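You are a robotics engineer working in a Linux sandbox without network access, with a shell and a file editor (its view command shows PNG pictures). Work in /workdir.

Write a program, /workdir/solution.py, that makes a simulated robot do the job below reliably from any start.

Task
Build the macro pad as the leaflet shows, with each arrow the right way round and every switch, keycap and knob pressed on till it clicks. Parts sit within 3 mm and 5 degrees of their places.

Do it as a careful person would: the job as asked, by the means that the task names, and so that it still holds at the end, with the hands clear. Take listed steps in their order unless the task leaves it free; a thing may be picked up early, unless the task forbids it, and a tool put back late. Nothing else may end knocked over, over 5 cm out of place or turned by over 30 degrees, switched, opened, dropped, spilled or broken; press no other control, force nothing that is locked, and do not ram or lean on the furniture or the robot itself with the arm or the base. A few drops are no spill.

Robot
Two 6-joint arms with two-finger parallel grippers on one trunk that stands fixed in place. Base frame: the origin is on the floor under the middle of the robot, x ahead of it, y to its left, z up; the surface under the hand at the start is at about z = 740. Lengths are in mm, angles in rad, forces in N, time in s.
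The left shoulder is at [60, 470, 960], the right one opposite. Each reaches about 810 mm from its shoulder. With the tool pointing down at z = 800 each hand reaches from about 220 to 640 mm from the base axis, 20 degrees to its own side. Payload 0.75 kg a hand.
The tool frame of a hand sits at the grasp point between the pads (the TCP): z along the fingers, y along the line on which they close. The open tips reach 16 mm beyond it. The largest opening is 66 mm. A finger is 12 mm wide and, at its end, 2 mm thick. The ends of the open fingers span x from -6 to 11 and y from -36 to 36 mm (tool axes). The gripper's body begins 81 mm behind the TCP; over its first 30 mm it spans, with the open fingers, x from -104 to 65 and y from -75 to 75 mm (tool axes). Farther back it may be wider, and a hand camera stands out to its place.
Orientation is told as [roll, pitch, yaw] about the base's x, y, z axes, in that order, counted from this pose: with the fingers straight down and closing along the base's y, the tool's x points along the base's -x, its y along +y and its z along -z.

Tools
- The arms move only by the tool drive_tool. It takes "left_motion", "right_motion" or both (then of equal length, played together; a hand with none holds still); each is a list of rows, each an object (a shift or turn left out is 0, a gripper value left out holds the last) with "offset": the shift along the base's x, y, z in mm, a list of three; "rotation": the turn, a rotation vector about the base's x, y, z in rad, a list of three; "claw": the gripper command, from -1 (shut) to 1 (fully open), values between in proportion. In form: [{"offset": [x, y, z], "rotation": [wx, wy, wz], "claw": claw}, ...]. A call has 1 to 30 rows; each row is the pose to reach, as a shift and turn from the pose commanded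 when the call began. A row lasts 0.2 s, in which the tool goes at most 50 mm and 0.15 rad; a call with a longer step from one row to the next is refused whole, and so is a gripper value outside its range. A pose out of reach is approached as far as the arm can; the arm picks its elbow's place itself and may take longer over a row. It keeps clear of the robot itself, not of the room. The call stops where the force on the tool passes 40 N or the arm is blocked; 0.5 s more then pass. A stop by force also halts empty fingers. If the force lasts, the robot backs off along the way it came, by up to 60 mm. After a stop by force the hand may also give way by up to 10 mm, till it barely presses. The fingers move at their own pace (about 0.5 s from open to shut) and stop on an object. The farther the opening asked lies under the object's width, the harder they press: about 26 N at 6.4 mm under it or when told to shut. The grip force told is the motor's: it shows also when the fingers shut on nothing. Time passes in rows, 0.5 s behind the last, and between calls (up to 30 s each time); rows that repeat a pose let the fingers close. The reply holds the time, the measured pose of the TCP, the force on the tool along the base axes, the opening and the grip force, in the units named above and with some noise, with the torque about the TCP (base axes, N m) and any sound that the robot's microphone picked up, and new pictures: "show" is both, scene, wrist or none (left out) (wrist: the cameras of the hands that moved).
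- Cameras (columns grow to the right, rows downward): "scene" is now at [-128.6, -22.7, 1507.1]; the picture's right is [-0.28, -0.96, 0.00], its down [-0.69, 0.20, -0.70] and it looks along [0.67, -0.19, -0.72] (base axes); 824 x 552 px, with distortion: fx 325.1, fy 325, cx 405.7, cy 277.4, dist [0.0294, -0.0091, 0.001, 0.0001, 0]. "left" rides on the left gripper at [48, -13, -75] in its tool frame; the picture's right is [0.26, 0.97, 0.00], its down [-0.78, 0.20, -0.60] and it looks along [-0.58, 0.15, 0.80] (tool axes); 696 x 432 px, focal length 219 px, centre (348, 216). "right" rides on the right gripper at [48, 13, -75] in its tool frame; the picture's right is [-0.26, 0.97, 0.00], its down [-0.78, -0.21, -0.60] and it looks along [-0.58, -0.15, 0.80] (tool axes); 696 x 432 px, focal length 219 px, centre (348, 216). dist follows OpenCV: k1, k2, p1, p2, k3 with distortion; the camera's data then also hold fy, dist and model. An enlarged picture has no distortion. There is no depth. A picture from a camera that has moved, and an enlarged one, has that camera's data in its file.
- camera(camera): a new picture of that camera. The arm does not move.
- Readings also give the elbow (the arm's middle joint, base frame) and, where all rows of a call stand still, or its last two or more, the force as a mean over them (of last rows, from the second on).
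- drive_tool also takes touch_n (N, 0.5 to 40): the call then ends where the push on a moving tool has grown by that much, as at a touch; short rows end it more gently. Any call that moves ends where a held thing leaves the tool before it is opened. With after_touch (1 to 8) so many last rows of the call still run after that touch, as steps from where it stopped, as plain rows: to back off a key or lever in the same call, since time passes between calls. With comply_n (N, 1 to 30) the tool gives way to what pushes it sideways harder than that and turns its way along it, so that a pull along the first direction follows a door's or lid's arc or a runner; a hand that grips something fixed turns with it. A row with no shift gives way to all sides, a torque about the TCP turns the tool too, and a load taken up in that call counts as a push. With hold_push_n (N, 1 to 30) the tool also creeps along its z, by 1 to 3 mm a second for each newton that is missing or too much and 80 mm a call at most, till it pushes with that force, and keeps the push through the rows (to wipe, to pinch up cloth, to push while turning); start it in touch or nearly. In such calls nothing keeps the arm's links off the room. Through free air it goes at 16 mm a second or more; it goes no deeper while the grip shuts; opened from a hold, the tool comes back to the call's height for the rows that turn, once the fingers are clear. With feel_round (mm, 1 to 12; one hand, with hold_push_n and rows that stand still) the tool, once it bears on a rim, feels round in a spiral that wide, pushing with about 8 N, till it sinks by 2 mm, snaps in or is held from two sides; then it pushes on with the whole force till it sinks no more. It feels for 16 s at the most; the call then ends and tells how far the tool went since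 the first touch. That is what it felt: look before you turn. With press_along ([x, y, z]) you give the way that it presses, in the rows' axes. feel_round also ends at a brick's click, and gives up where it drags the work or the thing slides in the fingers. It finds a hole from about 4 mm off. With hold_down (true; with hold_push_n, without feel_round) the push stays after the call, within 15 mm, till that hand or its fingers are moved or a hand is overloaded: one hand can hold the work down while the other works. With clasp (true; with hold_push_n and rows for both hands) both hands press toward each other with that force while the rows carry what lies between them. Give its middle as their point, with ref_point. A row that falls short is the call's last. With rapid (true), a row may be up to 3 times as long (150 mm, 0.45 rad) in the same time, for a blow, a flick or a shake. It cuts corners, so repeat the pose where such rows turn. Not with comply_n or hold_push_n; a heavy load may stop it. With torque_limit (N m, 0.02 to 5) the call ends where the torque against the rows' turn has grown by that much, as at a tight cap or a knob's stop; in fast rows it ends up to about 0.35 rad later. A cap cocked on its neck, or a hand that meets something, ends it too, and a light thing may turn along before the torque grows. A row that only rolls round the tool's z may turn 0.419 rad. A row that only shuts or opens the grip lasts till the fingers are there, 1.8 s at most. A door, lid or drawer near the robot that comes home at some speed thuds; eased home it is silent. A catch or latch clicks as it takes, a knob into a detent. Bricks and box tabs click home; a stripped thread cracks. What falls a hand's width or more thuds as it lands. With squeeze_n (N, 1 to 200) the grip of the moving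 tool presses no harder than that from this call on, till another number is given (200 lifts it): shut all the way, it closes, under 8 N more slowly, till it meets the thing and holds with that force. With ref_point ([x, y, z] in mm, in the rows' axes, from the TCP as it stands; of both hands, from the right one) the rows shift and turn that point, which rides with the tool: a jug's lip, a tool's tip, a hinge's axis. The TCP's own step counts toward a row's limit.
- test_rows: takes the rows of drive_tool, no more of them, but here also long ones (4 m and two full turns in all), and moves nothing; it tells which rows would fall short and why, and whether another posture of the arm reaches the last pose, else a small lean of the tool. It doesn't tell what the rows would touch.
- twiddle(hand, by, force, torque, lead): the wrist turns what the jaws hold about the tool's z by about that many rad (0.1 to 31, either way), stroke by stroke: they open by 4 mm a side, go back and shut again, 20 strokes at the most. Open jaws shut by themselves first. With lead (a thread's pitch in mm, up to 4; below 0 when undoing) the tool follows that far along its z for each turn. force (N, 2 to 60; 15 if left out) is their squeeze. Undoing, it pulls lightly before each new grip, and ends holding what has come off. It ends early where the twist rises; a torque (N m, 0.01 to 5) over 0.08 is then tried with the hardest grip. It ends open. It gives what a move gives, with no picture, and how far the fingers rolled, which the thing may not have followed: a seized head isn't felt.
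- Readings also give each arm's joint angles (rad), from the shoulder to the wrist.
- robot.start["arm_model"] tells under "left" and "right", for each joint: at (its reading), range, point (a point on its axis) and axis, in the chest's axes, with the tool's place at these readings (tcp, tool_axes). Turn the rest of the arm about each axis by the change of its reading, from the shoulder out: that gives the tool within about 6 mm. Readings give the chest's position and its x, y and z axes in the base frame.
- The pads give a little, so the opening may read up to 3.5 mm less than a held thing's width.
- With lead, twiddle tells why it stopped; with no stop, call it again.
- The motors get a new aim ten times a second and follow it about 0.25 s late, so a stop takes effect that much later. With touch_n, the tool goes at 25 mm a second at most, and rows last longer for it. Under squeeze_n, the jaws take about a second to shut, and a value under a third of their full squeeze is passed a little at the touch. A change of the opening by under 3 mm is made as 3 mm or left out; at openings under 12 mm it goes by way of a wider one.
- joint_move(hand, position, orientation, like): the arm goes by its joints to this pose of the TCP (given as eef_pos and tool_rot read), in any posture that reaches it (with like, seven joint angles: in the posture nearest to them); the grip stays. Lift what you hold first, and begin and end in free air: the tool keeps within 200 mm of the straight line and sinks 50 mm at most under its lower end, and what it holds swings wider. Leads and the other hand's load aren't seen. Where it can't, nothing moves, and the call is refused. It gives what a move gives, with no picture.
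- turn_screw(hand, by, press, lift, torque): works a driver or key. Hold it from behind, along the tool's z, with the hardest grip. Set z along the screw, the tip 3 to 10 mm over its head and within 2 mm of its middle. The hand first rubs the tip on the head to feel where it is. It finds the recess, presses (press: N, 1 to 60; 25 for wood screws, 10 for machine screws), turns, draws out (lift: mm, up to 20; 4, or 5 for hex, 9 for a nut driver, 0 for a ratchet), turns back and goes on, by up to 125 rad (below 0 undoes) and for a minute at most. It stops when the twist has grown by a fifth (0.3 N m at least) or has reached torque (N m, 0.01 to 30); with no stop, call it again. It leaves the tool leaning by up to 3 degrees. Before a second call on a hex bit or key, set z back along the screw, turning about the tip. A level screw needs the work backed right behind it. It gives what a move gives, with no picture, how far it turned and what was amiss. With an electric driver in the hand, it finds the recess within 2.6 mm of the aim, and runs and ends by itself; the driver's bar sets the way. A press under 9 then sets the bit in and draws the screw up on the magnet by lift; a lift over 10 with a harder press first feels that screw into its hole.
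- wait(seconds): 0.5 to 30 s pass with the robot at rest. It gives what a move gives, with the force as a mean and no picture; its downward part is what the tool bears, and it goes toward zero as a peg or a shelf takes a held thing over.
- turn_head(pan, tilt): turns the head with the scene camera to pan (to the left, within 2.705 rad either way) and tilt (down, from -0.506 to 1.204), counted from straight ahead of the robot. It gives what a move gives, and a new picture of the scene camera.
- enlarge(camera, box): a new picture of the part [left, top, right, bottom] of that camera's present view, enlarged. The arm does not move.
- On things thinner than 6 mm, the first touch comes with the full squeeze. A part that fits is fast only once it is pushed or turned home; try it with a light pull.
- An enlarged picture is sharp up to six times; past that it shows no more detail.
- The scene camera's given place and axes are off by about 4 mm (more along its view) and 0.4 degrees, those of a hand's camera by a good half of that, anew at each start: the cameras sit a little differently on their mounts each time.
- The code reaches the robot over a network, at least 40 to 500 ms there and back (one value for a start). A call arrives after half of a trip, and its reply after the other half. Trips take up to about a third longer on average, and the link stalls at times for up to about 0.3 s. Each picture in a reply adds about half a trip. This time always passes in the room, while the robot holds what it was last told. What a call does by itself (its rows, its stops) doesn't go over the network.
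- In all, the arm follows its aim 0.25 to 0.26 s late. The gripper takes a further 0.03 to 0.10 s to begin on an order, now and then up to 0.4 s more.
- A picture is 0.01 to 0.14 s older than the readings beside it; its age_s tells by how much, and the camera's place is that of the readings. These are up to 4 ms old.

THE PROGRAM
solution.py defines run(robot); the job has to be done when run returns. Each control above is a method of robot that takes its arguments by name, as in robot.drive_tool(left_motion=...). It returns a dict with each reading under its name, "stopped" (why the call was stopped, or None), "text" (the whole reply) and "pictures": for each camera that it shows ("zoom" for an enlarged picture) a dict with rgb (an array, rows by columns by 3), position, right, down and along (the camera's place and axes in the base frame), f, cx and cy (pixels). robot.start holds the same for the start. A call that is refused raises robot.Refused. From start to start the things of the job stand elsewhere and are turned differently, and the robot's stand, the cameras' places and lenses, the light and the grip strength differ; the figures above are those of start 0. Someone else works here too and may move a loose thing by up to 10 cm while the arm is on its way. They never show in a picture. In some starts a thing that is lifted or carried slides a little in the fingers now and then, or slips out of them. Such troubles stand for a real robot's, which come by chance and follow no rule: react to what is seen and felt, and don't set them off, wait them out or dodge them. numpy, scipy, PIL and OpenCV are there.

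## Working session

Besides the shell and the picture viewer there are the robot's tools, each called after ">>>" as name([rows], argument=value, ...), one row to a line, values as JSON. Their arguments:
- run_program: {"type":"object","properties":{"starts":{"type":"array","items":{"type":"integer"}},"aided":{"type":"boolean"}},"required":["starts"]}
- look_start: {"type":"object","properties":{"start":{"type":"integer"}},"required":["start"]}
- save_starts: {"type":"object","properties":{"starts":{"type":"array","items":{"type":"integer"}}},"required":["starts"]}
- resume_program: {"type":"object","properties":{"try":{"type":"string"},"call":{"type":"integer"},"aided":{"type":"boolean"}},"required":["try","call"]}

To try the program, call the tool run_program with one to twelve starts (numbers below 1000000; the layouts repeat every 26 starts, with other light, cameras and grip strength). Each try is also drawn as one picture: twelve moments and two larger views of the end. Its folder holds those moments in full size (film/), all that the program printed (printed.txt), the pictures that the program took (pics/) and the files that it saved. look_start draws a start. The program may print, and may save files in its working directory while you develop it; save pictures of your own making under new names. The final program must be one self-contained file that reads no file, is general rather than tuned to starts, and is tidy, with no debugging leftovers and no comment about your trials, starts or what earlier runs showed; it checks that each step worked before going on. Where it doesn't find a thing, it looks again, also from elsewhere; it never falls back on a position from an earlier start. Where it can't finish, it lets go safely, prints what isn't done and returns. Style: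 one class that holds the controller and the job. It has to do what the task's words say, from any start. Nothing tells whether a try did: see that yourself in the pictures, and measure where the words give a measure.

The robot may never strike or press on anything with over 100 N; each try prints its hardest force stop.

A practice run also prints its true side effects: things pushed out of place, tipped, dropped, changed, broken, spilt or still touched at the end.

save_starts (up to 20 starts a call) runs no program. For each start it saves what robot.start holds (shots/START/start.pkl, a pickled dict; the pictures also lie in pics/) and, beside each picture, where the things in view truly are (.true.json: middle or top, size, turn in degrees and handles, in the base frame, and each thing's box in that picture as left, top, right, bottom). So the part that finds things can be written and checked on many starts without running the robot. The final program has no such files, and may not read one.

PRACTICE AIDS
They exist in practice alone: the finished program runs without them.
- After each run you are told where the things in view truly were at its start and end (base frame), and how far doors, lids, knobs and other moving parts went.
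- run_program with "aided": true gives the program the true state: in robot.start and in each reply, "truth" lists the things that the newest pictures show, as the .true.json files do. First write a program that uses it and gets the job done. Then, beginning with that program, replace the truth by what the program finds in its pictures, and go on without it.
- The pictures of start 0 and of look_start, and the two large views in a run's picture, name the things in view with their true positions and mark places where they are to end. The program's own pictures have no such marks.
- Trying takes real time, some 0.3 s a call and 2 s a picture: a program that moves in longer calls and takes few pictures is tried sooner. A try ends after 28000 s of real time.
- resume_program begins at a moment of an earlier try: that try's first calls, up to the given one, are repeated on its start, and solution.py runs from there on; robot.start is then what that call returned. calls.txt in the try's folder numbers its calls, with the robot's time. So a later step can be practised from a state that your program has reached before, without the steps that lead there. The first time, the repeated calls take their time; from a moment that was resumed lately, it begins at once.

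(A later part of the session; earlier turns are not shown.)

```bash
cd /workdir && wc -l src/* && cat src/d_arm.py && cat src/m_core.py
```

```text
   114 src/a_geom.py
   160 src/b_shapes.py
   274 src/c_fit.py
    63 src/d_arm.py
   211 src/e_scene.py
   145 src/f_plan.py
   587 src/m_core.py
   212 src/n_plan.py
   389 src/o_job.py
  2155 total


# ---------------------------------------------------------------- the arms' kinematics

def arm_of(model, chest):
    """The six joints of an arm in the base frame, with the tool's pose at the model's joint angles."""
    used = [index for index, (low, high) in enumerate(model["range"]) if high > low]
    points, axes = apply(chest, model["point"])[used], np.array(model["axis"])[used] @ chest[:3, :3].T
    tool = np.eye(4)
    tool[:3, :3] = Rotation.from_matrix(np.array(model["tool_axes"]).T).as_matrix()
    tool[:3, 3] = model["tcp"]
    tool = chest @ tool
    links = norm(np.diff([points[1], points[2], points[4], tool[:3, 3]], axis=0))
    arm = Record(points=points, axes=axes / norm(axes)[:, None], tool=tool, shoulder=points[1], links=links,
                 at=np.array(model["at"])[used])
    arm.zero = arm.at[:5] - bends(arm, tool)
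    return arm


def chain(arm, angles):
    """The tool's pose at these joint angles, and its shift and turn per radian of each joint."""
    frame, points, axes = np.eye(4), [], []
    for point, axis, angle in zip(arm.points, arm.axes, angles - arm.at):
        points.append(apply(frame, point))
        axes.append(frame[:3, :3] @ axis)
        turn = pose(turn=axis * angle)
        turn[:3, 3] = point - turn[:3, :3] @ point
        frame = frame @ turn
    tool = frame @ arm.tool
    return tool, np.c_[np.cross(axes, tool[:3, 3] - points), axes].T


def wrist_of(arm, tool):
    """The wrist's middle as seen from the shoulder."""
    return tool[:3, 3] - arm.links[2] * tool[:3, 2] - arm.shoulder


def bends(arm, tool):
    """The first five joint angles, up to constants, from the triangle of shoulder, elbow and wrist."""
    upper, lower, _ = arm.links
    wrist = wrist_of(arm, tool)
    span = min(norm(wrist), upper + lower - 1)
    bearing, slope = np.arctan2(wrist[1], wrist[0]), np.arcsin(wrist[2] / norm(wrist))
    rise = slope + np.arccos((upper ** 2 + span ** 2 - lower ** 2) / (2 * upper * span))
    fall = slope - np.arccos((lower ** 2 + span ** 2 - upper ** 2) / (2 * lower * span))
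    ahead, left, up = tool[:3, 2] @ (flat(0, 0, 0, bearing) @ pose(turn=(0, -fall, 0)))[:3, :3]
    side = np.sign(arm.axes[0, 2])
    twist, pitch = np.arctan2(left, -up), np.arccos(np.clip(ahead, -1, 1))
    return np.array([side * bearing, -rise, rise - fall, side * twist, pitch])


def solve(arm, tool):
    """The joint angles for a pose of the tool, with the elbow up."""
    angles = np.r_[bends(arm, tool) + arm.zero, 0.0]
    reached, slopes = chain(arm, angles)
    angles[5] = gap(reached, tool)[3:] @ slopes[3:, 5]
    scale = np.array([1, 1, 1, 200, 200, 200.0])
    for _ in range(2):
        reached, slopes = chain(arm, angles)
        slopes = slopes * scale[:, None]
        step = np.linalg.solve(slopes.T @ slopes + 4 * np.eye(6), slopes.T @ (gap(reached, tool) * scale))
        angles = angles + np.clip(step, -0.02, 0.02)
    return angles


# ---------------------------------------------------------------- the controller and the job

# The soft joints: stiffness (N mm / rad), and how far (rad) weight and friction hold each one back.
STIFFNESS = np.array([45.0, 260.0, 230.0, 13.0, 120.0, 10.0]) * 1000
SAG = np.array([0.0, 0.018, 0.014, 0.025, 0.0, 0.0])
FRICTION = np.array([0.0015, 0.007, 0.007, 0.0015, 0.004, 0.0025])
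LOAD_FRICTION = np.array([0.0, 0.007, 0.001, 0.0, 0.0, 0.0])
SLIDING_FORCE, CORNER_FORCE = 2.0, 0.5

# Deviations of an arm's errors, of the head's, and of a part in the fingers; then covariances of sightings.
ARM_DOUBT = np.array([0.012, 0.02, 0.02, 0.04, 0.04, 0.07, 0.01, 0.01, 1.2])
HEAD_DOUBT = np.array([4, 4, 4, 0.007, 0.007, 0.007])
HOLD_DOUBT, SLIDE_DOUBT = np.array([1.0, 0.4, 0.5, 0.015, 0.03, 0.015]), np.array([3.0, 0.5, 3.0, 0.04, 0.2, 0.1])
SIGHT_DOUBT = np.diag(np.array([0.35, 0.35, 0.35, 0.004, 0.004, 0.002]) ** 2)
WIDER_DOUBT = np.diag(np.array([2.0, 2.0, 2.0, 0.025, 0.025, 0.01]) ** 2)
STRAY_DOUBT = np.diag(np.array([1.5, 1.5, 1.5, 0.03, 0.03, 0.03]) ** 2)

# The first looks of a hand differ in posture: reach, height, turn and tilt of the tool, and the picture's margin.
GAUGING_VIEWS = (500, 130, 0.0, 0.0, 45), (550, 100, 0.7, -0.15, 25), (520, 110, -0.7, -0.3, 25)


class Mishap(Exception):
    """A step did not work out; the robot takes a fresh look and plans anew."""


class MacroPadBuilder:
    """Sees, plans and moves. A thing's `frame` is None while it is held, built in or not found."""

    def __init__(self, robot):
        self.robot, self.chance, self.snapped = robot, np.random.default_rng(0), False
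        self.errors, self.doubt, self.things = np.zeros(0), np.zeros((0, 0)), []
        self.clutter, self.fixtures = np.zeros(BENCH_CELLS, np.float32), np.zeros(BENCH_CELLS, bool)
        self.overview, self.front, self.station = None, None, None
        self.failed_grasps, self.last_places, self.fallen = [], {}, False
        self.met, self.upset = set(), set()
        start = robot.start
        chest = pose(start["chest position"], turn_of(np.array(start["chest axes"]).T))
        self.head = Record(name="scene", slot=self.new_slot(HEAD_DOUBT))
        self.hands = [Record(name=name, arm=arm_of(start["arm_model"][name], chest), slot=self.new_slot(ARM_DOUBT),
                             lag=np.zeros(6), slip=np.zeros(6), load=None, parked=False) for name in ("left", "right")]
        self.read(start)
        for hand in self.hands:
            hand.lens = view_of(start["pictures"][hand.name])
            hand.told_mount = hand.mount = inverse(hand.reading) @ hand.lens.frame
        self.pad = self.new_thing("case", "case", case_shape(), None)
        self.board = self.new_thing("board", "board", board_shape(), flat(0, 0, CASE_FLOOR))
        self.plate = self.new_thing("plate", "plate", plate_shape(), flat(0, 0, BOARD_TOP))
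        switches = [self.new_thing("switch", "switch", switch_shape(), flat(*spot, BOARD_TOP)) for spot in KEY_SPOTS]
        caps = [self.new_thing(colour, "cap", cap_shape(colour), flat(*spot, CAP_SEAT))
                for colour, spot in zip(CAP_MARKS, KEY_SPOTS)]
        knobs = [self.new_thing(colour, "knob", knob_shape(), flat(*spot, KNOB_SEAT))
                 for colour, spot in KNOB_SPOTS.items()]
        for cap in caps:
            cap.symmetry = 4 if CAP_MARKS[cap.name] in ("dot", "square") else 1
        self.steps = [[self.board], [self.plate], switches, caps[1::3], caps[::3] + caps[2::3], knobs]

    # ------------------------------------------------------------ what the robot believes

    def new_slot(self, deviations):
        slot = slice(len(self.errors), len(self.errors) + len(deviations))
        self.errors, self.doubt = np.pad(self.errors, (0, len(deviations))), np.pad(self.doubt, (0, len(deviations)))
        self.doubt[slot, slot] = np.diag(np.square(deviations))
        return slot

    def new_thing(self, name, sort, shape, seat):
        thing = Record(name=name, kind=sort, shape=shape, seat=seat, frame=None, checked=False, standing=False,
                       seated=False, presses=0, misses=[], slot=self.new_slot(np.ones(6)), **KINDS[sort])
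        self.things.append(thing)
        return thing

    def believe(self, thing, frame, deviations):
        thing.frame, thing.checked = frame, False
        self.doubt[thing.slot, :] = self.doubt[:, thing.slot] = 0
        self.loosen(thing, deviations)

    def believe_on_bench(self, thing, place, yaw, place_doubt, yaw_doubt):
        self.believe(thing, flat(*place[:2], TABLE, yaw), [place_doubt, place_doubt, 0.2, 0.002, 0.002, yaw_doubt])

    def loosen(self, thing, deviations):
        self.doubt[thing.slot, thing.slot] += np.diag(np.square(deviations))

    def read(self, reply):
        for hand in self.hands:
            turn = Rotation.from_euler("xyz", reply[hand.name + "_tool_rot"]).as_rotvec()
            hand.reading = pose(reply[hand.name + "_eef_pos"], turn) @ DOWNWARD
            hand.angles = solve(hand.arm, hand.reading)
            hand.opening = reply[hand.name + "_opening"]
            hand.force = np.array(reply[hand.name + "_contact_force"])
            hand.joints = list(reply[hand.name + "_joint angles"])
        return self.listen(reply)

    def listen(self, reply):
        self.snapped |= any("heard" in line and "snap" in line for line in reply["text"].splitlines())
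        return reply

    def joint_effect(self, hand, angles):
        """How the arm's errors (six offsets, two sags under its weight, the hand's length) bend its joints."""
        effect = np.eye(6, 9)
        effect[[1, 2], [6, 7]] = chain(hand.arm, angles)[1][2, 1:3] / 500
        return effect

    def true_tool(self, hand, angles):
        """Where the tool truly is at these joint readings, and how that depends on the arm's errors."""
        effect, errors = self.joint_effect(hand, angles), self.errors[hand.slot]
        tool, slopes = chain(hand.arm, angles + effect @ errors)
        slopes = slopes @ effect
        slopes[:3, 8] = tool[:3, 2]
        return tool @ flat(0, 0, errors[8]), slopes

    def tool(self, hand):
        return self.true_tool(hand, hand.angles)[0]

    def angles_for(self, hand, tool):
        errors = self.errors[hand.slot]
        angles = solve(hand.arm, tool @ flat(0, 0, -errors[8]))
        return angles - self.joint_effect(hand, angles) @ errors

    def place_view(self, view):
        """Gives a view its camera's true pose and that pose's dependence on the errors."""
        if view.eye is self.head:
            view.frame, view.slopes = moved(view.told, self.errors[self.head.slot]), np.eye(6)
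        else:
            view.tool, slopes = self.true_tool(view.eye, solve(view.eye.arm, view.told @ inverse(view.eye.told_mount)))
            view.frame = view.tool @ view.eye.mount
            view.slopes = lever(view.frame[:3, 3] - view.tool[:3, 3]) @ slopes

    def sight_slopes(self, view, thing):
        slopes = np.zeros((6, len(self.errors)))
        slopes[:, thing.slot] = np.eye(6)
        slopes[:, view.eye.slot] = -lever(thing.frame[:3, 3] - view.frame[:3, 3]) @ view.slopes
        return slopes

    def sight_doubt(self, view, thing):
        slopes, depth = self.sight_slopes(view, thing), 0.004 * np.r_[thing.frame[:3, 3] - view.frame[:3, 3], 0, 0, 0]
        return slopes @ self.doubt @ slopes.T + SIGHT_DOUBT + np.outer(depth, depth)

    def learn(self, view, thing, found):
        """Iterated Kalman update of the cameras' errors and of all poses with one sighting."""
        seen, total = inverse(view.frame) @ found.frame, np.zeros(len(self.errors))
        for _ in range(3):
            slopes = self.sight_slopes(view, thing)
            mix = np.eye(6) + found.firmness @ self.sight_doubt(view, thing)
            gain = self.doubt @ slopes.T @ np.linalg.inv(mix)
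            step = gain @ (found.firmness @ (gap(thing.frame, view.frame @ seen) + slopes @ total) + found.pull) - total
            total += step
            self.errors += step
            for other in self.things:
                if other.frame is not None:
                    other.frame = moved(other.frame, step[other.slot])
            self.place_view(view)
        self.doubt -= gain @ found.firmness @ slopes @ self.doubt
        self.doubt = (self.doubt + self.doubt.T) / 2
        thing.frame = view.frame @ seen

    # ------------------------------------------------------------ looking

    def view_from(self, hand):
        """What a hand's camera would see now, without the picture."""
        view = Record(eye=hand, told=hand.reading @ hand.told_mount, f=hand.lens.f, middle=hand.lens.middle)
        self.place_view(view)
        return view

    def enlarged(self, eye, box):
        return view_of(self.listen(self.robot.enlarge(camera=eye.name, box=box))["pictures"]["zoom"])

    def look(self, hand, points, margin):
        """An enlarged picture of a hand's camera that takes in these points with a margin (mm)."""
        camera = self.view_from(hand)
        size = np.array(hand.lens.rgb.shape[1::-1])
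        pixels = np.clip(project(camera, points), 0, size)
        border = margin * camera.f / norm(np.mean(points, 0) - camera.frame[:3, 3])
        half = size / 2 * np.clip(np.max((np.ptp(pixels, axis=0) + 2 * border) / size), 1 / 6, 0.99)
        middle = np.clip((pixels.min(0) + pixels.max(0)) / 2, half, size - half)
        box = np.rint(np.r_[middle - half, middle + half]).astype(int).tolist()
        view = self.enlarged(hand, box)
        view.eye, view.told = hand, view.frame
        self.place_view(view)
        view.screens = placed(finger_solids(hand.opening, 0.8), view.tool)
        return view

    def find_fingers(self, hand):
        """Measures where the hand's camera sits, from the open fingertips in its picture."""
        shape = fingertips_shape(hand.opening)
        view = self.look(hand, apply(self.tool(hand), shape.corners), 5)
        view.frame, view.screens = hand.mount, []
        starts = search(view, shape, [flat(0, 0, z) for z in (-4, 0, 4)], 45, coarse=2)
        found = max((fit([view], shape, start, [4, 4, 4, 0.005, 0.005, 0.005]) for start in starts),
                    key=lambda result: result.score)
        if found.score > 0.55:
            hand.mount = inverse(found.frame) @ hand.mount
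        return found.score > 0.55

    def match_in(self, view, shape, frame, doubt):
        """The best fit of a shape near a pose that is known within a covariance."""
        deviations = np.sqrt(np.diag(doubt))
        scale = view.f / norm(frame[:3, 3] - view.frame[:3, 3])
        reach = min(3 * norm(deviations[:3]) * scale, 240)
        radius = norm(shape.corners).max()
        step = max(7 / (radius * scale), 0.04)
        count = int(min(2.5 * deviations[5], 0.8) / step)
        turns = step * np.arange(-count, count + 1)
        starts = [frame]
        if reach > 12 or len(turns) > 1:
            starts += search(view, shape, [moved(frame, np.r_[0, 0, 0, 0, 0, turn]) for turn in turns], reach,
                             coarse=3 if scale * radius > 45 else 2)
        results = [fit([view], shape, start, 2 * doubt, (18, 9, 5, 3), frame) for start in starts]
        return max(results, key=lambda result: result.score)

    def screened(self, view, thing, place):
        """The view, with the other things near a place as screens."""
        others = [other for other in self.lying(thing) if norm(other.frame[:3, 3] - place) < 130]
        screens = [solid for other in others for solid in placed(other.shape.solids, other.frame)]
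        return view.but(screens=view.screens + screens)

    @staticmethod
    def misses_at(thing, place):
        """How often a close look has failed to confirm a thing at about this place."""
        return sum(norm(miss - place[:2]) < 12 for miss in thing.misses)

    @staticmethod
< truncated lines 296-399 >
...iew = self.screened(view, thing, place)
        taken = np.reshape([middle_of(*known) for known in self.small_parts()], (-1, 3))
        sightings = [found for found in fit_stray(view, thing, place, levels)
                     if np.all(norm(taken - middle_of(thing, found.frame)) > 10) and found.frame[2, 3] < TABLE + 60]
        return [view], sightings[:4]

    def inspect(self, thing, place):
        """Finds out how a small part lies at a place, if it is there; unless it stands upright, from two sides."""
        def support(found):
            found.fits = [self.match_in(view, thing.shape, found.frame, STRAY_DOUBT) for view in views]
            return sum(map(evidence, found.fits)) * (1.3 if found.resting else 1)

        thing.frame, tries = None, self.misses_at(thing, place)
        thing.misses.append(place[:2])
        way = unit(apply(flat(0, 0, 0, 2.4 * tries), (0.5 * (tries > 0), 0, -1)))
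        views, sightings = self.spot(thing, place, [way])
        if not sightings:
            return False
        best = sightings[0]
        if best.resting and upright_on_bench(best.frame):
            if best.score < thing.near_score - 0.03 * min(tries, 2):
                return False
            self.believe_on_bench(thing, best.frame[:3, 3], yaw_of(best.frame), 2, 0.1)
        elif best.score > 0.33:
            ways = unit(np.outer((1, -1), unit(best.frame[:3, 2] * [1, 1, 0] + 1e-6)) - UP)
            more_views, more_sightings = self.spot(thing, middle_of(thing, best.frame), ways)
            views += more_views
            best = max(sightings + more_sightings, key=support)
            if np.mean([found.score * (found.count > 60) for found in best.fits]) < 0.42 - 0.02 * min(tries, 2):
                return False
            self.believe(thing, best.frame, [2, 2, 0.5, 0.04, 0.04, 0.08] if best.resting else [3, 3, 3, 0.1, 0.1, 0.1])
            for view in views:
                self.place_view(view)
                self.locate(view, thing)
        if thing.frame is not None:
            thing.checked = True
            self.forget_misses(thing, place)
        return thing.frame is not None

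    def unlikelihood(self, thing, place):
        """Grows with each vain look at a place, and where the bench held other clutter before the thing was moved."""
        return self.misses_at(thing, place) + 4 * (self.fixtures[bench_cells(place)] and thing.name in self.met)

    def follow_leads(self, view, thing, near):
        """Inspects the patches of a small part's colour that a view shows, on the bench or on the pad."""
        bench = bench_map(view, TABLE + 8)
        known = covered(view, bench.height, [apply(frame, other.shape.corners) for other, frame in self.small_parts()])
        leads = []
        for place, merit in stray_leads(bench, thing, known | (self.clutter > 40), near):
            above = on_level(view, project(view, place), TABLE + CASE_RIM + 6)
            place = above if self.beside(self.pad, above, 9) else place
            leads.append((merit / (1 + 2 * self.unlikelihood(thing, place)), place))
        return any(self.inspect(thing, place) for _, place in sorted(leads, key=lambda lead: -lead[0])[:3])

    def search_for(self, thing, everywhere):
        """Looks for a missing thing where it fell on the pad, in the head's last view, and then all over the bench
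        and the pad from close by."""
        near = self.last_places.get(thing.name, np.array([450.0, 0.0, TABLE]))
        below = np.r_[near[:2], TABLE + CASE_RIM + 6]
        if thing.lean and self.fallen and self.beside(self.pad, below, 9) and self.inspect(thing, below):
            return
        if thing.lean and self.follow_leads(self.overview, thing, near) or not everywhere:
            return
        posts = itertools.product((380, 620), (-330, -120, 120, 330), [TABLE])
        for post in sorted(posts, key=lambda post: norm(post - near)):
            view = self.look_down(np.array(post), 300, 115)
            if view:
                self.find_things(view)
                if thing.frame is not None or thing.lean and self.follow_leads(view, thing, near):
                    return
        if thing.lean and self.pad.frame is not None:
            for place in apply(self.pad.frame, list(itertools.product((-48, -16, 16, 48), (-16, 16), [CASE_RIM + 8]))):
                if self.inspect(thing, place):
                    return

    def scene_view(self):
        """The whole bench from the head, put together from six enlarged pictures."""
        whole = view_of(self.read(self.robot.turn_head(pan=0.0, tilt=0.85))["pictures"]["scene"])
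        size = np.array(whole.rgb.shape[1::-1]) / 6
        middle = project(whole, (500, 0, TABLE))
        corners = [middle + (size - 4) * (column, row) for column in (-1.5, -0.5, 0.5) for row in (-1, 0)]
        boxes = [np.rint(np.r_[corner - 2, corner - 2 + size]).astype(int).tolist() for corner in corners]
        view = stitched([self.enlarged(self.head, box) for box in boxes])
        view.eye, view.told = self.head, view.frame
        self.place_view(view)
        return view

    def adopt(self, view, things, sightings):
        """Takes the best sightings as the places of things that look alike."""
        def merit(found):
            return found.score - 0.04 * max(self.unlikelihood(thing, found.frame[:3, 3]) for thing in things)

        sightings = [found for found in sightings if merit(found) >= things[0].far_score]
        seen_from = inverse(view.frame)
        for thing, found in zip(things, sorted(sightings, key=merit, reverse=True)):
            perched = thing.kind in ("board", "plate")
            found.frame = view.frame @ seen_from @ found.frame
            if perched:
                self.believe(thing, found.frame, [30, 30, 8, 0.3, 0.3, 0.3])
            else:
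                self.believe_on_bench(thing, found.frame[:3, 3], yaw_of(found.frame), 30, 0.1)
            self.learn(view, thing, found)
            self.loosen(thing, np.multiply(perched, [0, 0, 3, 0.04, 0.04, 0]))

    def find_things(self, view):
        """Searches a view for all things whose place is not known: the large ones from the top down, then the rest."""
        for thing in self.missing()[::-1]:
            if not thing.lean:
                bench = bench_map(view, TABLE + 10)
                self.adopt(view, [thing], distinct(fit_large(self.screened(view, thing, place), thing, place, yaw)
                                                   for place, yaw in large_leads(bench, thing)))
        bench = bench_map(view, TABLE + 10)
        for name in dict.fromkeys(thing.name for thing in self.missing() if thing.lean):
            alike = [thing for thing in self.missing() if thing.name == name]
            known = covered(view, bench.height, [apply(thing.frame, thing.shape.corners) for thing in self.lying()])
            self.adopt(view, alike, distinct(fit_small(self.screened(view, alike[0], place), alike[0], place, merit)
                                             for place, merit in small_leads(bench, alike[0], known)))

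    def survey(self, just_seen=()):
        """Clears the view, forgets where things were and finds them anew."""
        for hand in self.hands:
            self.park(hand)
        view = self.overview = self.scene_view()
        for thing in self.lying(*just_seen):
            thing.frame = None
        self.find_things(view)
        bodies = [apply(thing.frame, thing.shape.corners) for thing in self.lying()]
        self.clutter = clutter_of(bench_map(view, TABLE), covered(view, TABLE, bodies), view.frame[:3, 3])
        if self.front is None and bodies:
            self.front = np.concatenate(bodies)[:, 0].min() - 6

    # ------------------------------------------------------------ moving

    def command(self, hand):
        """The pose to ask for so that the joints come to their planned angles in spite of weight and friction."""
        levers = -chain(hand.arm, hand.plan)[1][2] / 500
        friction = hand.slip * (FRICTION + LOAD_FRICTION * np.abs(levers))
        return chain(hand.arm, hand.plan - SAG * levers + friction + hand.lag)[0]

    def reset_aim(self, hand):
        """Sets the commanded pose outright, since rows only tell changes to it."""
        hand.plan = hand.angles
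        hand.aim = self.command(hand)
        turn = Rotation.from_matrix((hand.aim @ DOWNWARD)[:3, :3]).as_euler("xyz")
        try:
            self.read(self.robot.joint_move(hand=hand.name, position=hand.aim[:3, 3].tolist(),
                                            orientation=turn.tolist(), like=hand.joints))
        except self.robot.Refused:
            hand.aim = hand.reading

    def drive(self, hand, stops, opening=None, pace=38.0):
        """Leads a hand through postures (joint angles), in rows of at most `pace` mm."""
        aims = []
        for stop in stops:
            last = hand.plan
            speeds = np.array([chain(hand.arm, angles)[1] @ (stop - last) for angles in np.linspace(last, stop, 3)])
            count = int(max(norm(speeds[:, :3]).max() / pace, norm(speeds[:, 3:]).max() / 0.115)) + 1
            for hand.plan in np.linspace(last, stop, count + 1)[1:]:
                hand.slip = np.clip(hand.slip + (stop - last) / count / 0.001, -1, 1)
                aims.append(self.command(hand))
        while aims:
            origin, rows = hand.aim, []
            while aims and len(rows) < 30 and (not rows or norm(rows[-1]["rotation"]) < 1.6):
                step = gap(hand.aim, aims[0])
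                excess = max(norm(step[:3]) / 49, norm(step[3:]) / 0.145)
                hand.aim = aims.pop(0) if excess <= 1 else moved(hand.aim, step / np.ceil(excess))
                step = gap(origin, hand.aim)
                rows.append({"offset": step[:3].tolist(), "rotation": step[3:].tolist()})
            if opening is not None:
                rows[0]["claw"] = opening / 33 - 1
            reply = self.read(self.robot.drive_tool(**{hand.name + "_motion": rows}))
            if hand.load is not None:
                self.last_places[hand.load.name] = self.tool(hand)[:3, 3]
            if reply["stopped"]:
                hand.plan, hand.aim, hand.lag = hand.angles, hand.reading, np.zeros(6)
                raise Mishap(reply["stopped"])
            if hand.load is not None and not self.holds(hand):
                hand.plan = solve(hand.arm, hand.aim) if aims else hand.plan
                raise Mishap(f"the {hand.load.name} has slipped out")

    @staticmethod
    def holds(hand):
        return hand.opening > 0.85 * hand.load.least

    def travel(self, hand, *tools, opening=None):
        stops = [self.angles_for(hand, tool) for tool in tools]
        self.drive(hand, stops + stops[-1:] * 2, opening)

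    def grip(self, hand, opening):
        self.drive(hand, [hand.plan] * 3, opening)

    def bearing(self, hand, tool, force):
        """The posture to aim for so that the tool, held back at this pose, exerts a force."""
        angles = self.angles_for(hand, tool)
        return angles + np.asarray(force, float) @ chain(hand.arm, angles)[1][:3] / STIFFNESS

    def way_down(self, hand, goal, height):
        """Postures that come down on a pose so that every joint slides the same way each time."""
        target = self.angles_for(hand, goal)
        above = self.angles_for(hand, raised(goal, height)) - target
        slack = np.where(above < -0.001, -1, 1) * np.maximum([0.002, 0, 0.007, 0.003, 0, 0.003] - np.abs(above), 0)
        return [target + share * (above + slack) for share in (1, 1, 0.55, 0.2, 0, 0, 0)]

    def learn_lag(self, hand, share):
        hand.lag = np.clip(hand.lag + share * np.clip(hand.plan - hand.angles, -0.012, 0.012), -0.012, 0.012)

    def settle(self, hand, goal, within, tries, height=12.0):
        """Comes down on a pose again and again, learning how the joints trail, until the tool is near enough:
        across the fingers' line, along it and in height. Tells if the hand is free, not held up by something."""
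        axes = np.array([np.cross(goal[:3, 1], UP), goal[:3, 1], UP])
        for _ in range(tries):
            self.drive(hand, self.way_down(hand, goal, height))
            error = gap(goal, self.tool(hand))
            misses, held_up = np.abs(axes @ error[:3]) / within, hand.force[2] > 11 and error[2] > 1.5
            if held_up or norm(misses[:2]) < 1 and misses[2] < 1 and norm(error[3:]) < 0.015:
                break
            self.learn_lag(hand, 0.6)
        if norm(error[:2]) > 4.5 or abs(error[2]) > (6 if held_up else 9):
            raise Mishap("the hand does not get to its place")
        return not held_up

    def headroom(self, hand, tool):
        """How far a pose has to be raised so that the hand and its load pass over everything on the bench."""
        points = hand_points(hand.opening)
        if hand.load is not None:
            points = np.r_[points, apply(hand.hold, hand.load.shape.corners)]
        points = apply(tool, points)
        tops = np.clip(cv2.dilate(self.clutter, disc(16))[bench_cells(points)] + 22, 50, 115)
        return max((TABLE + tops - points[:, 2]).max(), 0)

    def way_across(self, hand, goal):
        """Postures that lead from over the hand's place to over a goal."""
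        here = self.true_tool(hand, hand.plan)[0]
        step = gap(here, goal)
        if norm(step[:2]) < 12 and norm(step[3:]) < 0.15:
            return []
        start, end = (self.angles_for(hand, raised(tool, self.headroom(hand, tool))) for tool in (here, goal))
        count = 2 + int(max(norm(step[:3]) / 60, np.abs(end - start).max() / 0.45))
        tools = [self.true_tool(hand, angles)[0] for angles in np.linspace(start, end, count)]
        lifts = maximum_filter1d([self.headroom(hand, tool) for tool in tools], 3)
        return [self.angles_for(hand, raised(tool, lift)) for tool, lift in zip(tools, lifts)]

    def park(self, hand):
        """Takes a hand to its own side, out of the head's view and the other hand's way; with a load, it stays low
        over the bench."""
        if not hand.parked:
            goal = flat(270, 0.92 * hand.arm.shoulder[1], 1020) @ DOWNWARD
            if hand.load is not None:
                goal = flat(440, 0.9 * hand.arm.shoulder[1], TABLE) @ DOWNWARD
                goal = raised(goal, self.headroom(hand, goal))
            self.drive(hand, self.way_across(hand, goal) + [self.angles_for(hand, goal)])
            hand.parked = hand.load is None

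    def fly(self, hand, goal, opening=None):
        """Takes a hand over everything on the bench to a pose in free air."""
        self.park(self.hands[hand is self.hands[0]])
        hand.parked, hand.lag = False, 0.6 * hand.lag
        self.drive(hand, self.way_across(hand, goal) + self.way_down(hand, goal, 10), opening)
        error = gap(goal, self.tool(hand))
        if norm(error[:3]) > 18 or norm(error[3:]) > 0.12:
            raise Mishap("the arm has fallen short")
        self.learn_lag(hand, 0.4)
```

```bash
cd /workdir && cat src/n_plan.py
```

```text
    # ------------------------------------------------------------ planning

    def lying(self, *but):
        """The things that lie at a known place; the pad stands for all that is built into it."""
        return [thing for thing in self.things if thing.frame is not None and thing not in but]

    def missing(self):
        return [thing for thing in self.things if thing.frame is None and not thing.seated and not thing.standing
                and not any(thing is hand.load for hand in self.hands)]

    def remaining(self):
        return [thing for step in self.steps for thing in step if not thing.seated]

    def reach_costs(self, grasps, frames, lean=0.0):
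        """Cost of each grasp on a part at each of some poses; indexed by pose, hand, place of the grasp and tilt."""
        tools = frames[:, None, None] @ grasps
        return np.stack([strain(hand.arm, tools, lean) for hand in self.hands], 1) + (TILTS / 0.42) ** 2

    def hindrance(self, thing, tools, opening):
        """What speaks against grasps on a part where it lies: too little room, or that such a grasp has failed."""
        cost = crowding(tools, opening, self.lying(thing), self.clutter)
        for failed in self.failed_grasps:
            cost = cost + 4 * np.exp(-np.sum(((tools - failed) / (0.4, 0.4, 0.4, 20)) ** 2, (-1, -2)))
        return cost

    def pick_costs(self, thing):
        toppled = tilt_of(thing.frame) > (0.3 if thing.lean else 1)
        cost = self.reach_costs(thing.grasps, thing.frame[None])[0] + OUT_OF_REACH * toppled
        return cost + self.hindrance(thing, thing.frame @ thing.grasps, min(thing.width + 11, 66))

    def opening_for(self, thing, tool, width):
        """How wide to open for a grasp: the wider the safer, as far as there is room."""
        openings = np.minimum(width + np.array([18, 14, 11, 7]), 66)
        costs = [crowding(tool, opening, self.lying(thing), self.clutter) for opening in openings]
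        return openings[np.argmin(np.add(costs, (0, 0.5, 1, 4)))]

    def way_of(self, thing, costs, total, stop=None):
        """The cheapest hand and grasp of a table of costs; `stop` is where the thing is put down on the bench."""
        side, place, tilt = np.unravel_index(costs.argmin(), costs.shape)
        return Record(cost=total, hand=self.hands[side], grasp=thing.grasps[place, tilt], width=thing.width, stop=stop,
                      rough=False)

    def seat_costs(self, thing, seats, crowd=0.0):
        """Like reach_costs, for a part that may be turned onto its seat in any way that looks the same."""
        cost = self.reach_costs(thing.grasps, seats, thing.lean) * (1.5 if thing.lean else 1) + crowd
        return cost.min(2, keepdims=True) if thing.symmetry > 1 else cost

    def neighbour_costs(self, thing, tools, later=False):
        """How near the fingers come to the caps and knobs on the pad: now, or once all the others are on."""
        others = [Record(frame=self.pad.frame @ other.seat, boxes=other.boxes) for other in self.things
                  if other.kind in ("cap", "knob") and other is not thing
                  and (other.seated or later and other.kind == thing.kind)]
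        return crowding(tools, thing.width + 1, others + self.lying(thing, self.pad), self.clutter)

    def onward_costs(self, thing, later=False):
        seat = self.pad.frame @ thing.seat
        return self.seat_costs(thing, seat[None], self.neighbour_costs(thing, seat @ thing.grasps, later))[0]

    def direct_way(self, thing, onward):
        """The best hand and grasp to take a part with, given what each grasp costs where the part is to go."""
        cost = self.pick_costs(thing) + onward
        return self.way_of(thing, cost, cost.min())

    def free_spots(self, thing, keep_clear=()):
        """Poses on the bench that have room for a thing, and how tight each is."""
        room = room_map(self.lying(thing) + list(keep_clear), self.clutter, self.front)
        places = bench_points(np.argwhere(room[::4, ::4] > 14) * 4, TABLE)
        places = places[places[:, 0] < 580]
        places = places[self.chance.integers(len(places), size=2500 if thing.lean else 9000)]
        spots = level_frames(places, self.chance.uniform(-np.pi, np.pi, len(places)))
        spare = room[bench_cells(apply_each(spots, footprint(thing.boxes)))].min(1)
        return spots[spare > 9][:1200], np.maximum((26 - spare[spare > 9][:1200]) / 7, 0) ** 2

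    def free_spot(self, hand):
        """The pose in which a hand can best leave what it holds on the bench, as upright as it can turn it."""
        thing, rests = hand.load, []
        points = np.r_[apply(hand.hold, thing.shape.corners), hand_points(hand.opening) + 1.5 * UP]
        for tool in TILTED_TOOLS:
            tool = flat(0, 0, 0, -yaw_of(tool @ hand.hold)) @ tool
            rests.append(moved(tool, -np.r_[middle_of(thing, tool @ hand.hold)[:2], apply(tool, points)[:, 2].min()]))
        spots, tightness = self.free_spots(thing)
        tools = spots[:, None] @ np.array(rests)
        tilts = np.array([tilt_of(tool @ hand.hold) for tool in rests])
        distance = norm(spots[:, :2, 3] - hand.arm.shoulder[:2])
        cost = strain(hand.arm, tools) + RIGHTING * tilts + (tightness + ((distance - 460) / 70) ** 2)[:, None]
        best = np.argsort(cost, None)[:80]
        tools = tools.reshape(-1, 4, 4)[best]
        cost = cost.ravel()[best] + crowding(tools, hand.opening + 6, self.lying(), self.clutter)
        if len(cost) == 0 or cost.min() >= OUT_OF_REACH:
            raise Mishap(f"there is no room for the {thing.name}")
        return tools[cost.argmin()] @ hand.hold

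    def rough_way(self, thing):
        """The best grip from any side on the middle or top of a small part that has toppled or is hard to get at."""
        widths = np.ptp(SLANTED_TOOLS[:, :3, 1] @ apply(thing.frame, thing.shape.corners).T, axis=1)
        upright = (thing.frame[:3, 2] @ SLANTED_TOOLS[:, :3, :3] @ TILTED_TOOLS[:, 2, :3].T).max(1)
        slant_costs = norm(SLANTS[:, 1:] / (0.55, 0.22)) ** 2 + np.maximum(widths - thing.width, 0) / 1.5 \
            + RIGHTING * np.arccos(np.minimum(upright + 0.02, 1))
        tips = apply_each(SLANTED_TOOLS, hand_points(thing.width + 14))[..., 2].min(1)
        middle, ways = middle_of(thing, thing.frame), []
        for share in (0, 0.35, 0.7):
            lifts = np.maximum(share * thing.boxes[0, 2], TABLE + 1.2 - middle[2] - tips)
            tools = shifted(SLANTED_TOOLS, middle + np.outer(lifts, UP))
            costs = np.array([strain(hand.arm, tools) for hand in self.hands]) + slant_costs + 3 * share
            near = costs.min(0) < costs.min() + 40
            costs[:, near] += np.minimum(self.hindrance(thing, tools[near], thing.width + 14),
                                         self.hindrance(thing, tools[near], thing.width + 7) + 3)
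            side, best = np.unravel_index((costs + OUT_OF_REACH * ~near).argmin(), costs.shape)
            ways.append(Record(cost=costs[side, best] + DETOUR, hand=self.hands[side], width=widths[best],
                               grasp=inverse(thing.frame) @ tools[best], stop=None, rough=True))
        return min(ways, key=lambda way: way.cost)

    def way_round(self, thing, onward, keep_clear=()):
        """The best free spot to put a part down on, so that it can be taken anew from there."""
        spots, tightness = self.free_spots(thing, keep_clear)
        if len(spots) == 0:
            return Record(cost=OUT_OF_REACH)
        picks, there = self.pick_costs(thing), self.reach_costs(thing.grasps, spots)
        cost = tightness + norm(spots[:, :3, 3] - thing.frame[:3, 3]) / 400
        few = np.argsort(cost + (there + picks).min((1, 2, 3)) + (there + onward).min((1, 2, 3)))[:60]
        tools = spots[few, None, None, None] @ thing.grasps
        there = there[few] + crowding(tools, min(thing.width + 11, 66), [], self.clutter)
        cost = cost[few] + (there + picks).min((1, 2, 3)) + (there + onward).min((1, 2, 3))
        best = cost.argmin()
        return self.way_of(thing, there[best] + picks, cost[best] + DETOUR, spots[few[best]])

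    @staticmethod
    def astray(thing):
        """Whether a small part lies otherwise than upright on the bench."""
        return thing.lean > 0 and not upright_on_bench(thing.frame)

    def next_part(self, parts):
        """Of some parts, one that is astray, or else easy to build in now, the sooner if the others would crowd it."""
        def urgency(thing):
            now, later = (min(self.direct_way(thing, self.onward_costs(thing, crowded)).cost, 20)
                          for crowded in (False, True))
            return now - 3 * (later - now) - 100 * self.astray(thing)

        return next((thing for thing in parts if thing.standing), None) or min(parts, key=urgency)

    def best_way(self, thing, onward, keep_clear=()):
        """The cheapest of the ways to bring a part nearer to its seat."""
        ways = [] if keep_clear else [self.direct_way(thing, onward)]
        if keep_clear or ways[0].cost > DETOUR + onward.min() + 1:
            ways.append(self.way_round(thing, onward, keep_clear))
            if thing.lean:
                ways.append(self.rough_way(thing))
                ways[-1].cost += min(onward.min(), 50) + 4
        return min(ways, key=lambda way: way.cost)

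    def passage(self, stations):
        """The poses that the pad slides through on its way to each of some stations."""
        start, turns = self.pad.frame, wrap(yaw_of(stations) - yaw_of(self.pad.frame))
        return [level_frames(start[:3, 3] + share * (stations[:, :3, 3] - start[:3, 3]), yaw_of(start) + share * turns)
                for share in np.linspace(0, 1, 9)]

    def in_the_way(self, stations):
        """For each station and each loose thing: whether the pad would come too near it, there or on its way."""
        loose, passage = self.lying(self.pad), self.passage(stations)
        near = np.zeros((len(stations), len(loose)), bool)
        for index, thing in enumerate(loose):
            points = apply(thing.frame, footprint(thing.boxes)) * [1, 1, 0] + TABLE * UP
            clear = [distance_to((points - frames[:, None, :3, 3]) @ frames[:, :3, :3], self.pad.boxes[:2])
                     for frames in passage]
            wanted = np.minimum(clear[0] - 1, np.clip(clear[0].min() - 1, 3, 14))
            near[:, index] = np.any(np.min(clear, 0) < wanted, 1)
        return loose, near

    def station_costs(self, stations):
        """What it would cost to build in the remaining parts with the pad at each of these poses."""
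        loose, near = self.in_the_way(stations)
        total = np.zeros(len(stations))
        for thing in self.remaining():
            onward = self.seat_costs(thing, stations @ thing.seat)
            by_detour = onward.min((1, 2, 3)) + DETOUR * (1 if thing.lean else 3) + 2
            if thing.frame is None:
                total += by_detour
                continue
            picks = np.minimum(self.pick_costs(thing), OUT_OF_REACH)
            blocks = near[:, loose.index(thing)]
            direct = np.where(blocks, OUT_OF_REACH, (onward + picks).min((1, 2, 3)) - picks.min())
            total += np.minimum(direct, by_detour) + blocks * (1 if thing.lean else OUT_OF_REACH)
        return total

    def slide_costs(self, stations):
        """Cost of each grasp for sliding the pad to each of some stations."""
        on_the_way = np.max([self.reach_costs(self.pad.grasps, frames) for frames in self.passage(stations)], 0)
        at_the_end = crowding(stations[:, None, None] @ self.pad.grasps, self.pad.width + 8, [], self.clutter)
        off_centre = norm(self.pad.grasps[:, np.abs(TILTS).argmin(), :2, 3])[:, None] / 15
        return self.pick_costs(self.pad) + on_the_way + at_the_end[:, None] + off_centre

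    def best_station(self):
        """Where to slide the pad so that the arms can build comfortably, and how to hold it for that."""
        room, outline = room_map([], self.clutter, self.front), footprint(self.pad.boxes[:2])
        places = np.c_[self.chance.uniform((300, -300), (540, 300), (9000, 2)), np.full(9000, TABLE)]
        yaws = self.chance.uniform(-np.pi, np.pi, len(places))
        for _ in range(2):
            stations = level_frames(places, yaws)
            spare = [room[bench_cells(apply_each(frames, outline))].min(1) for frames in self.passage(stations)]
            stations = stations[(np.min(spare, 0) >= np.minimum(spare[0] - 2, 10)) & (spare[-1] > 10)][:1200]
            if len(stations) == 0:
                return Record(cost=np.inf)
            cost = self.station_costs(stations)
            stations, cost = stations[np.argsort(cost)[:120]], np.sort(cost)[:120]
            slides = self.slide_costs(stations)
            cost += slides.min((1, 2, 3))
            seeds = np.repeat(stations[np.argsort(cost)[:20]], 20, 0)
            scatter = self.chance.normal(size=(len(seeds), 3)) * (np.arange(len(seeds)) % 20 > 0)[:, None]
            places, yaws = seeds[:, :3, 3] + scatter * [8, 8, 0], yaw_of(seeds) + 0.12 * scatter[:, 2]
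        best = cost.argmin()
        return self.way_of(self.pad, slides[best], cost[best] + DETOUR, stations[best])
```

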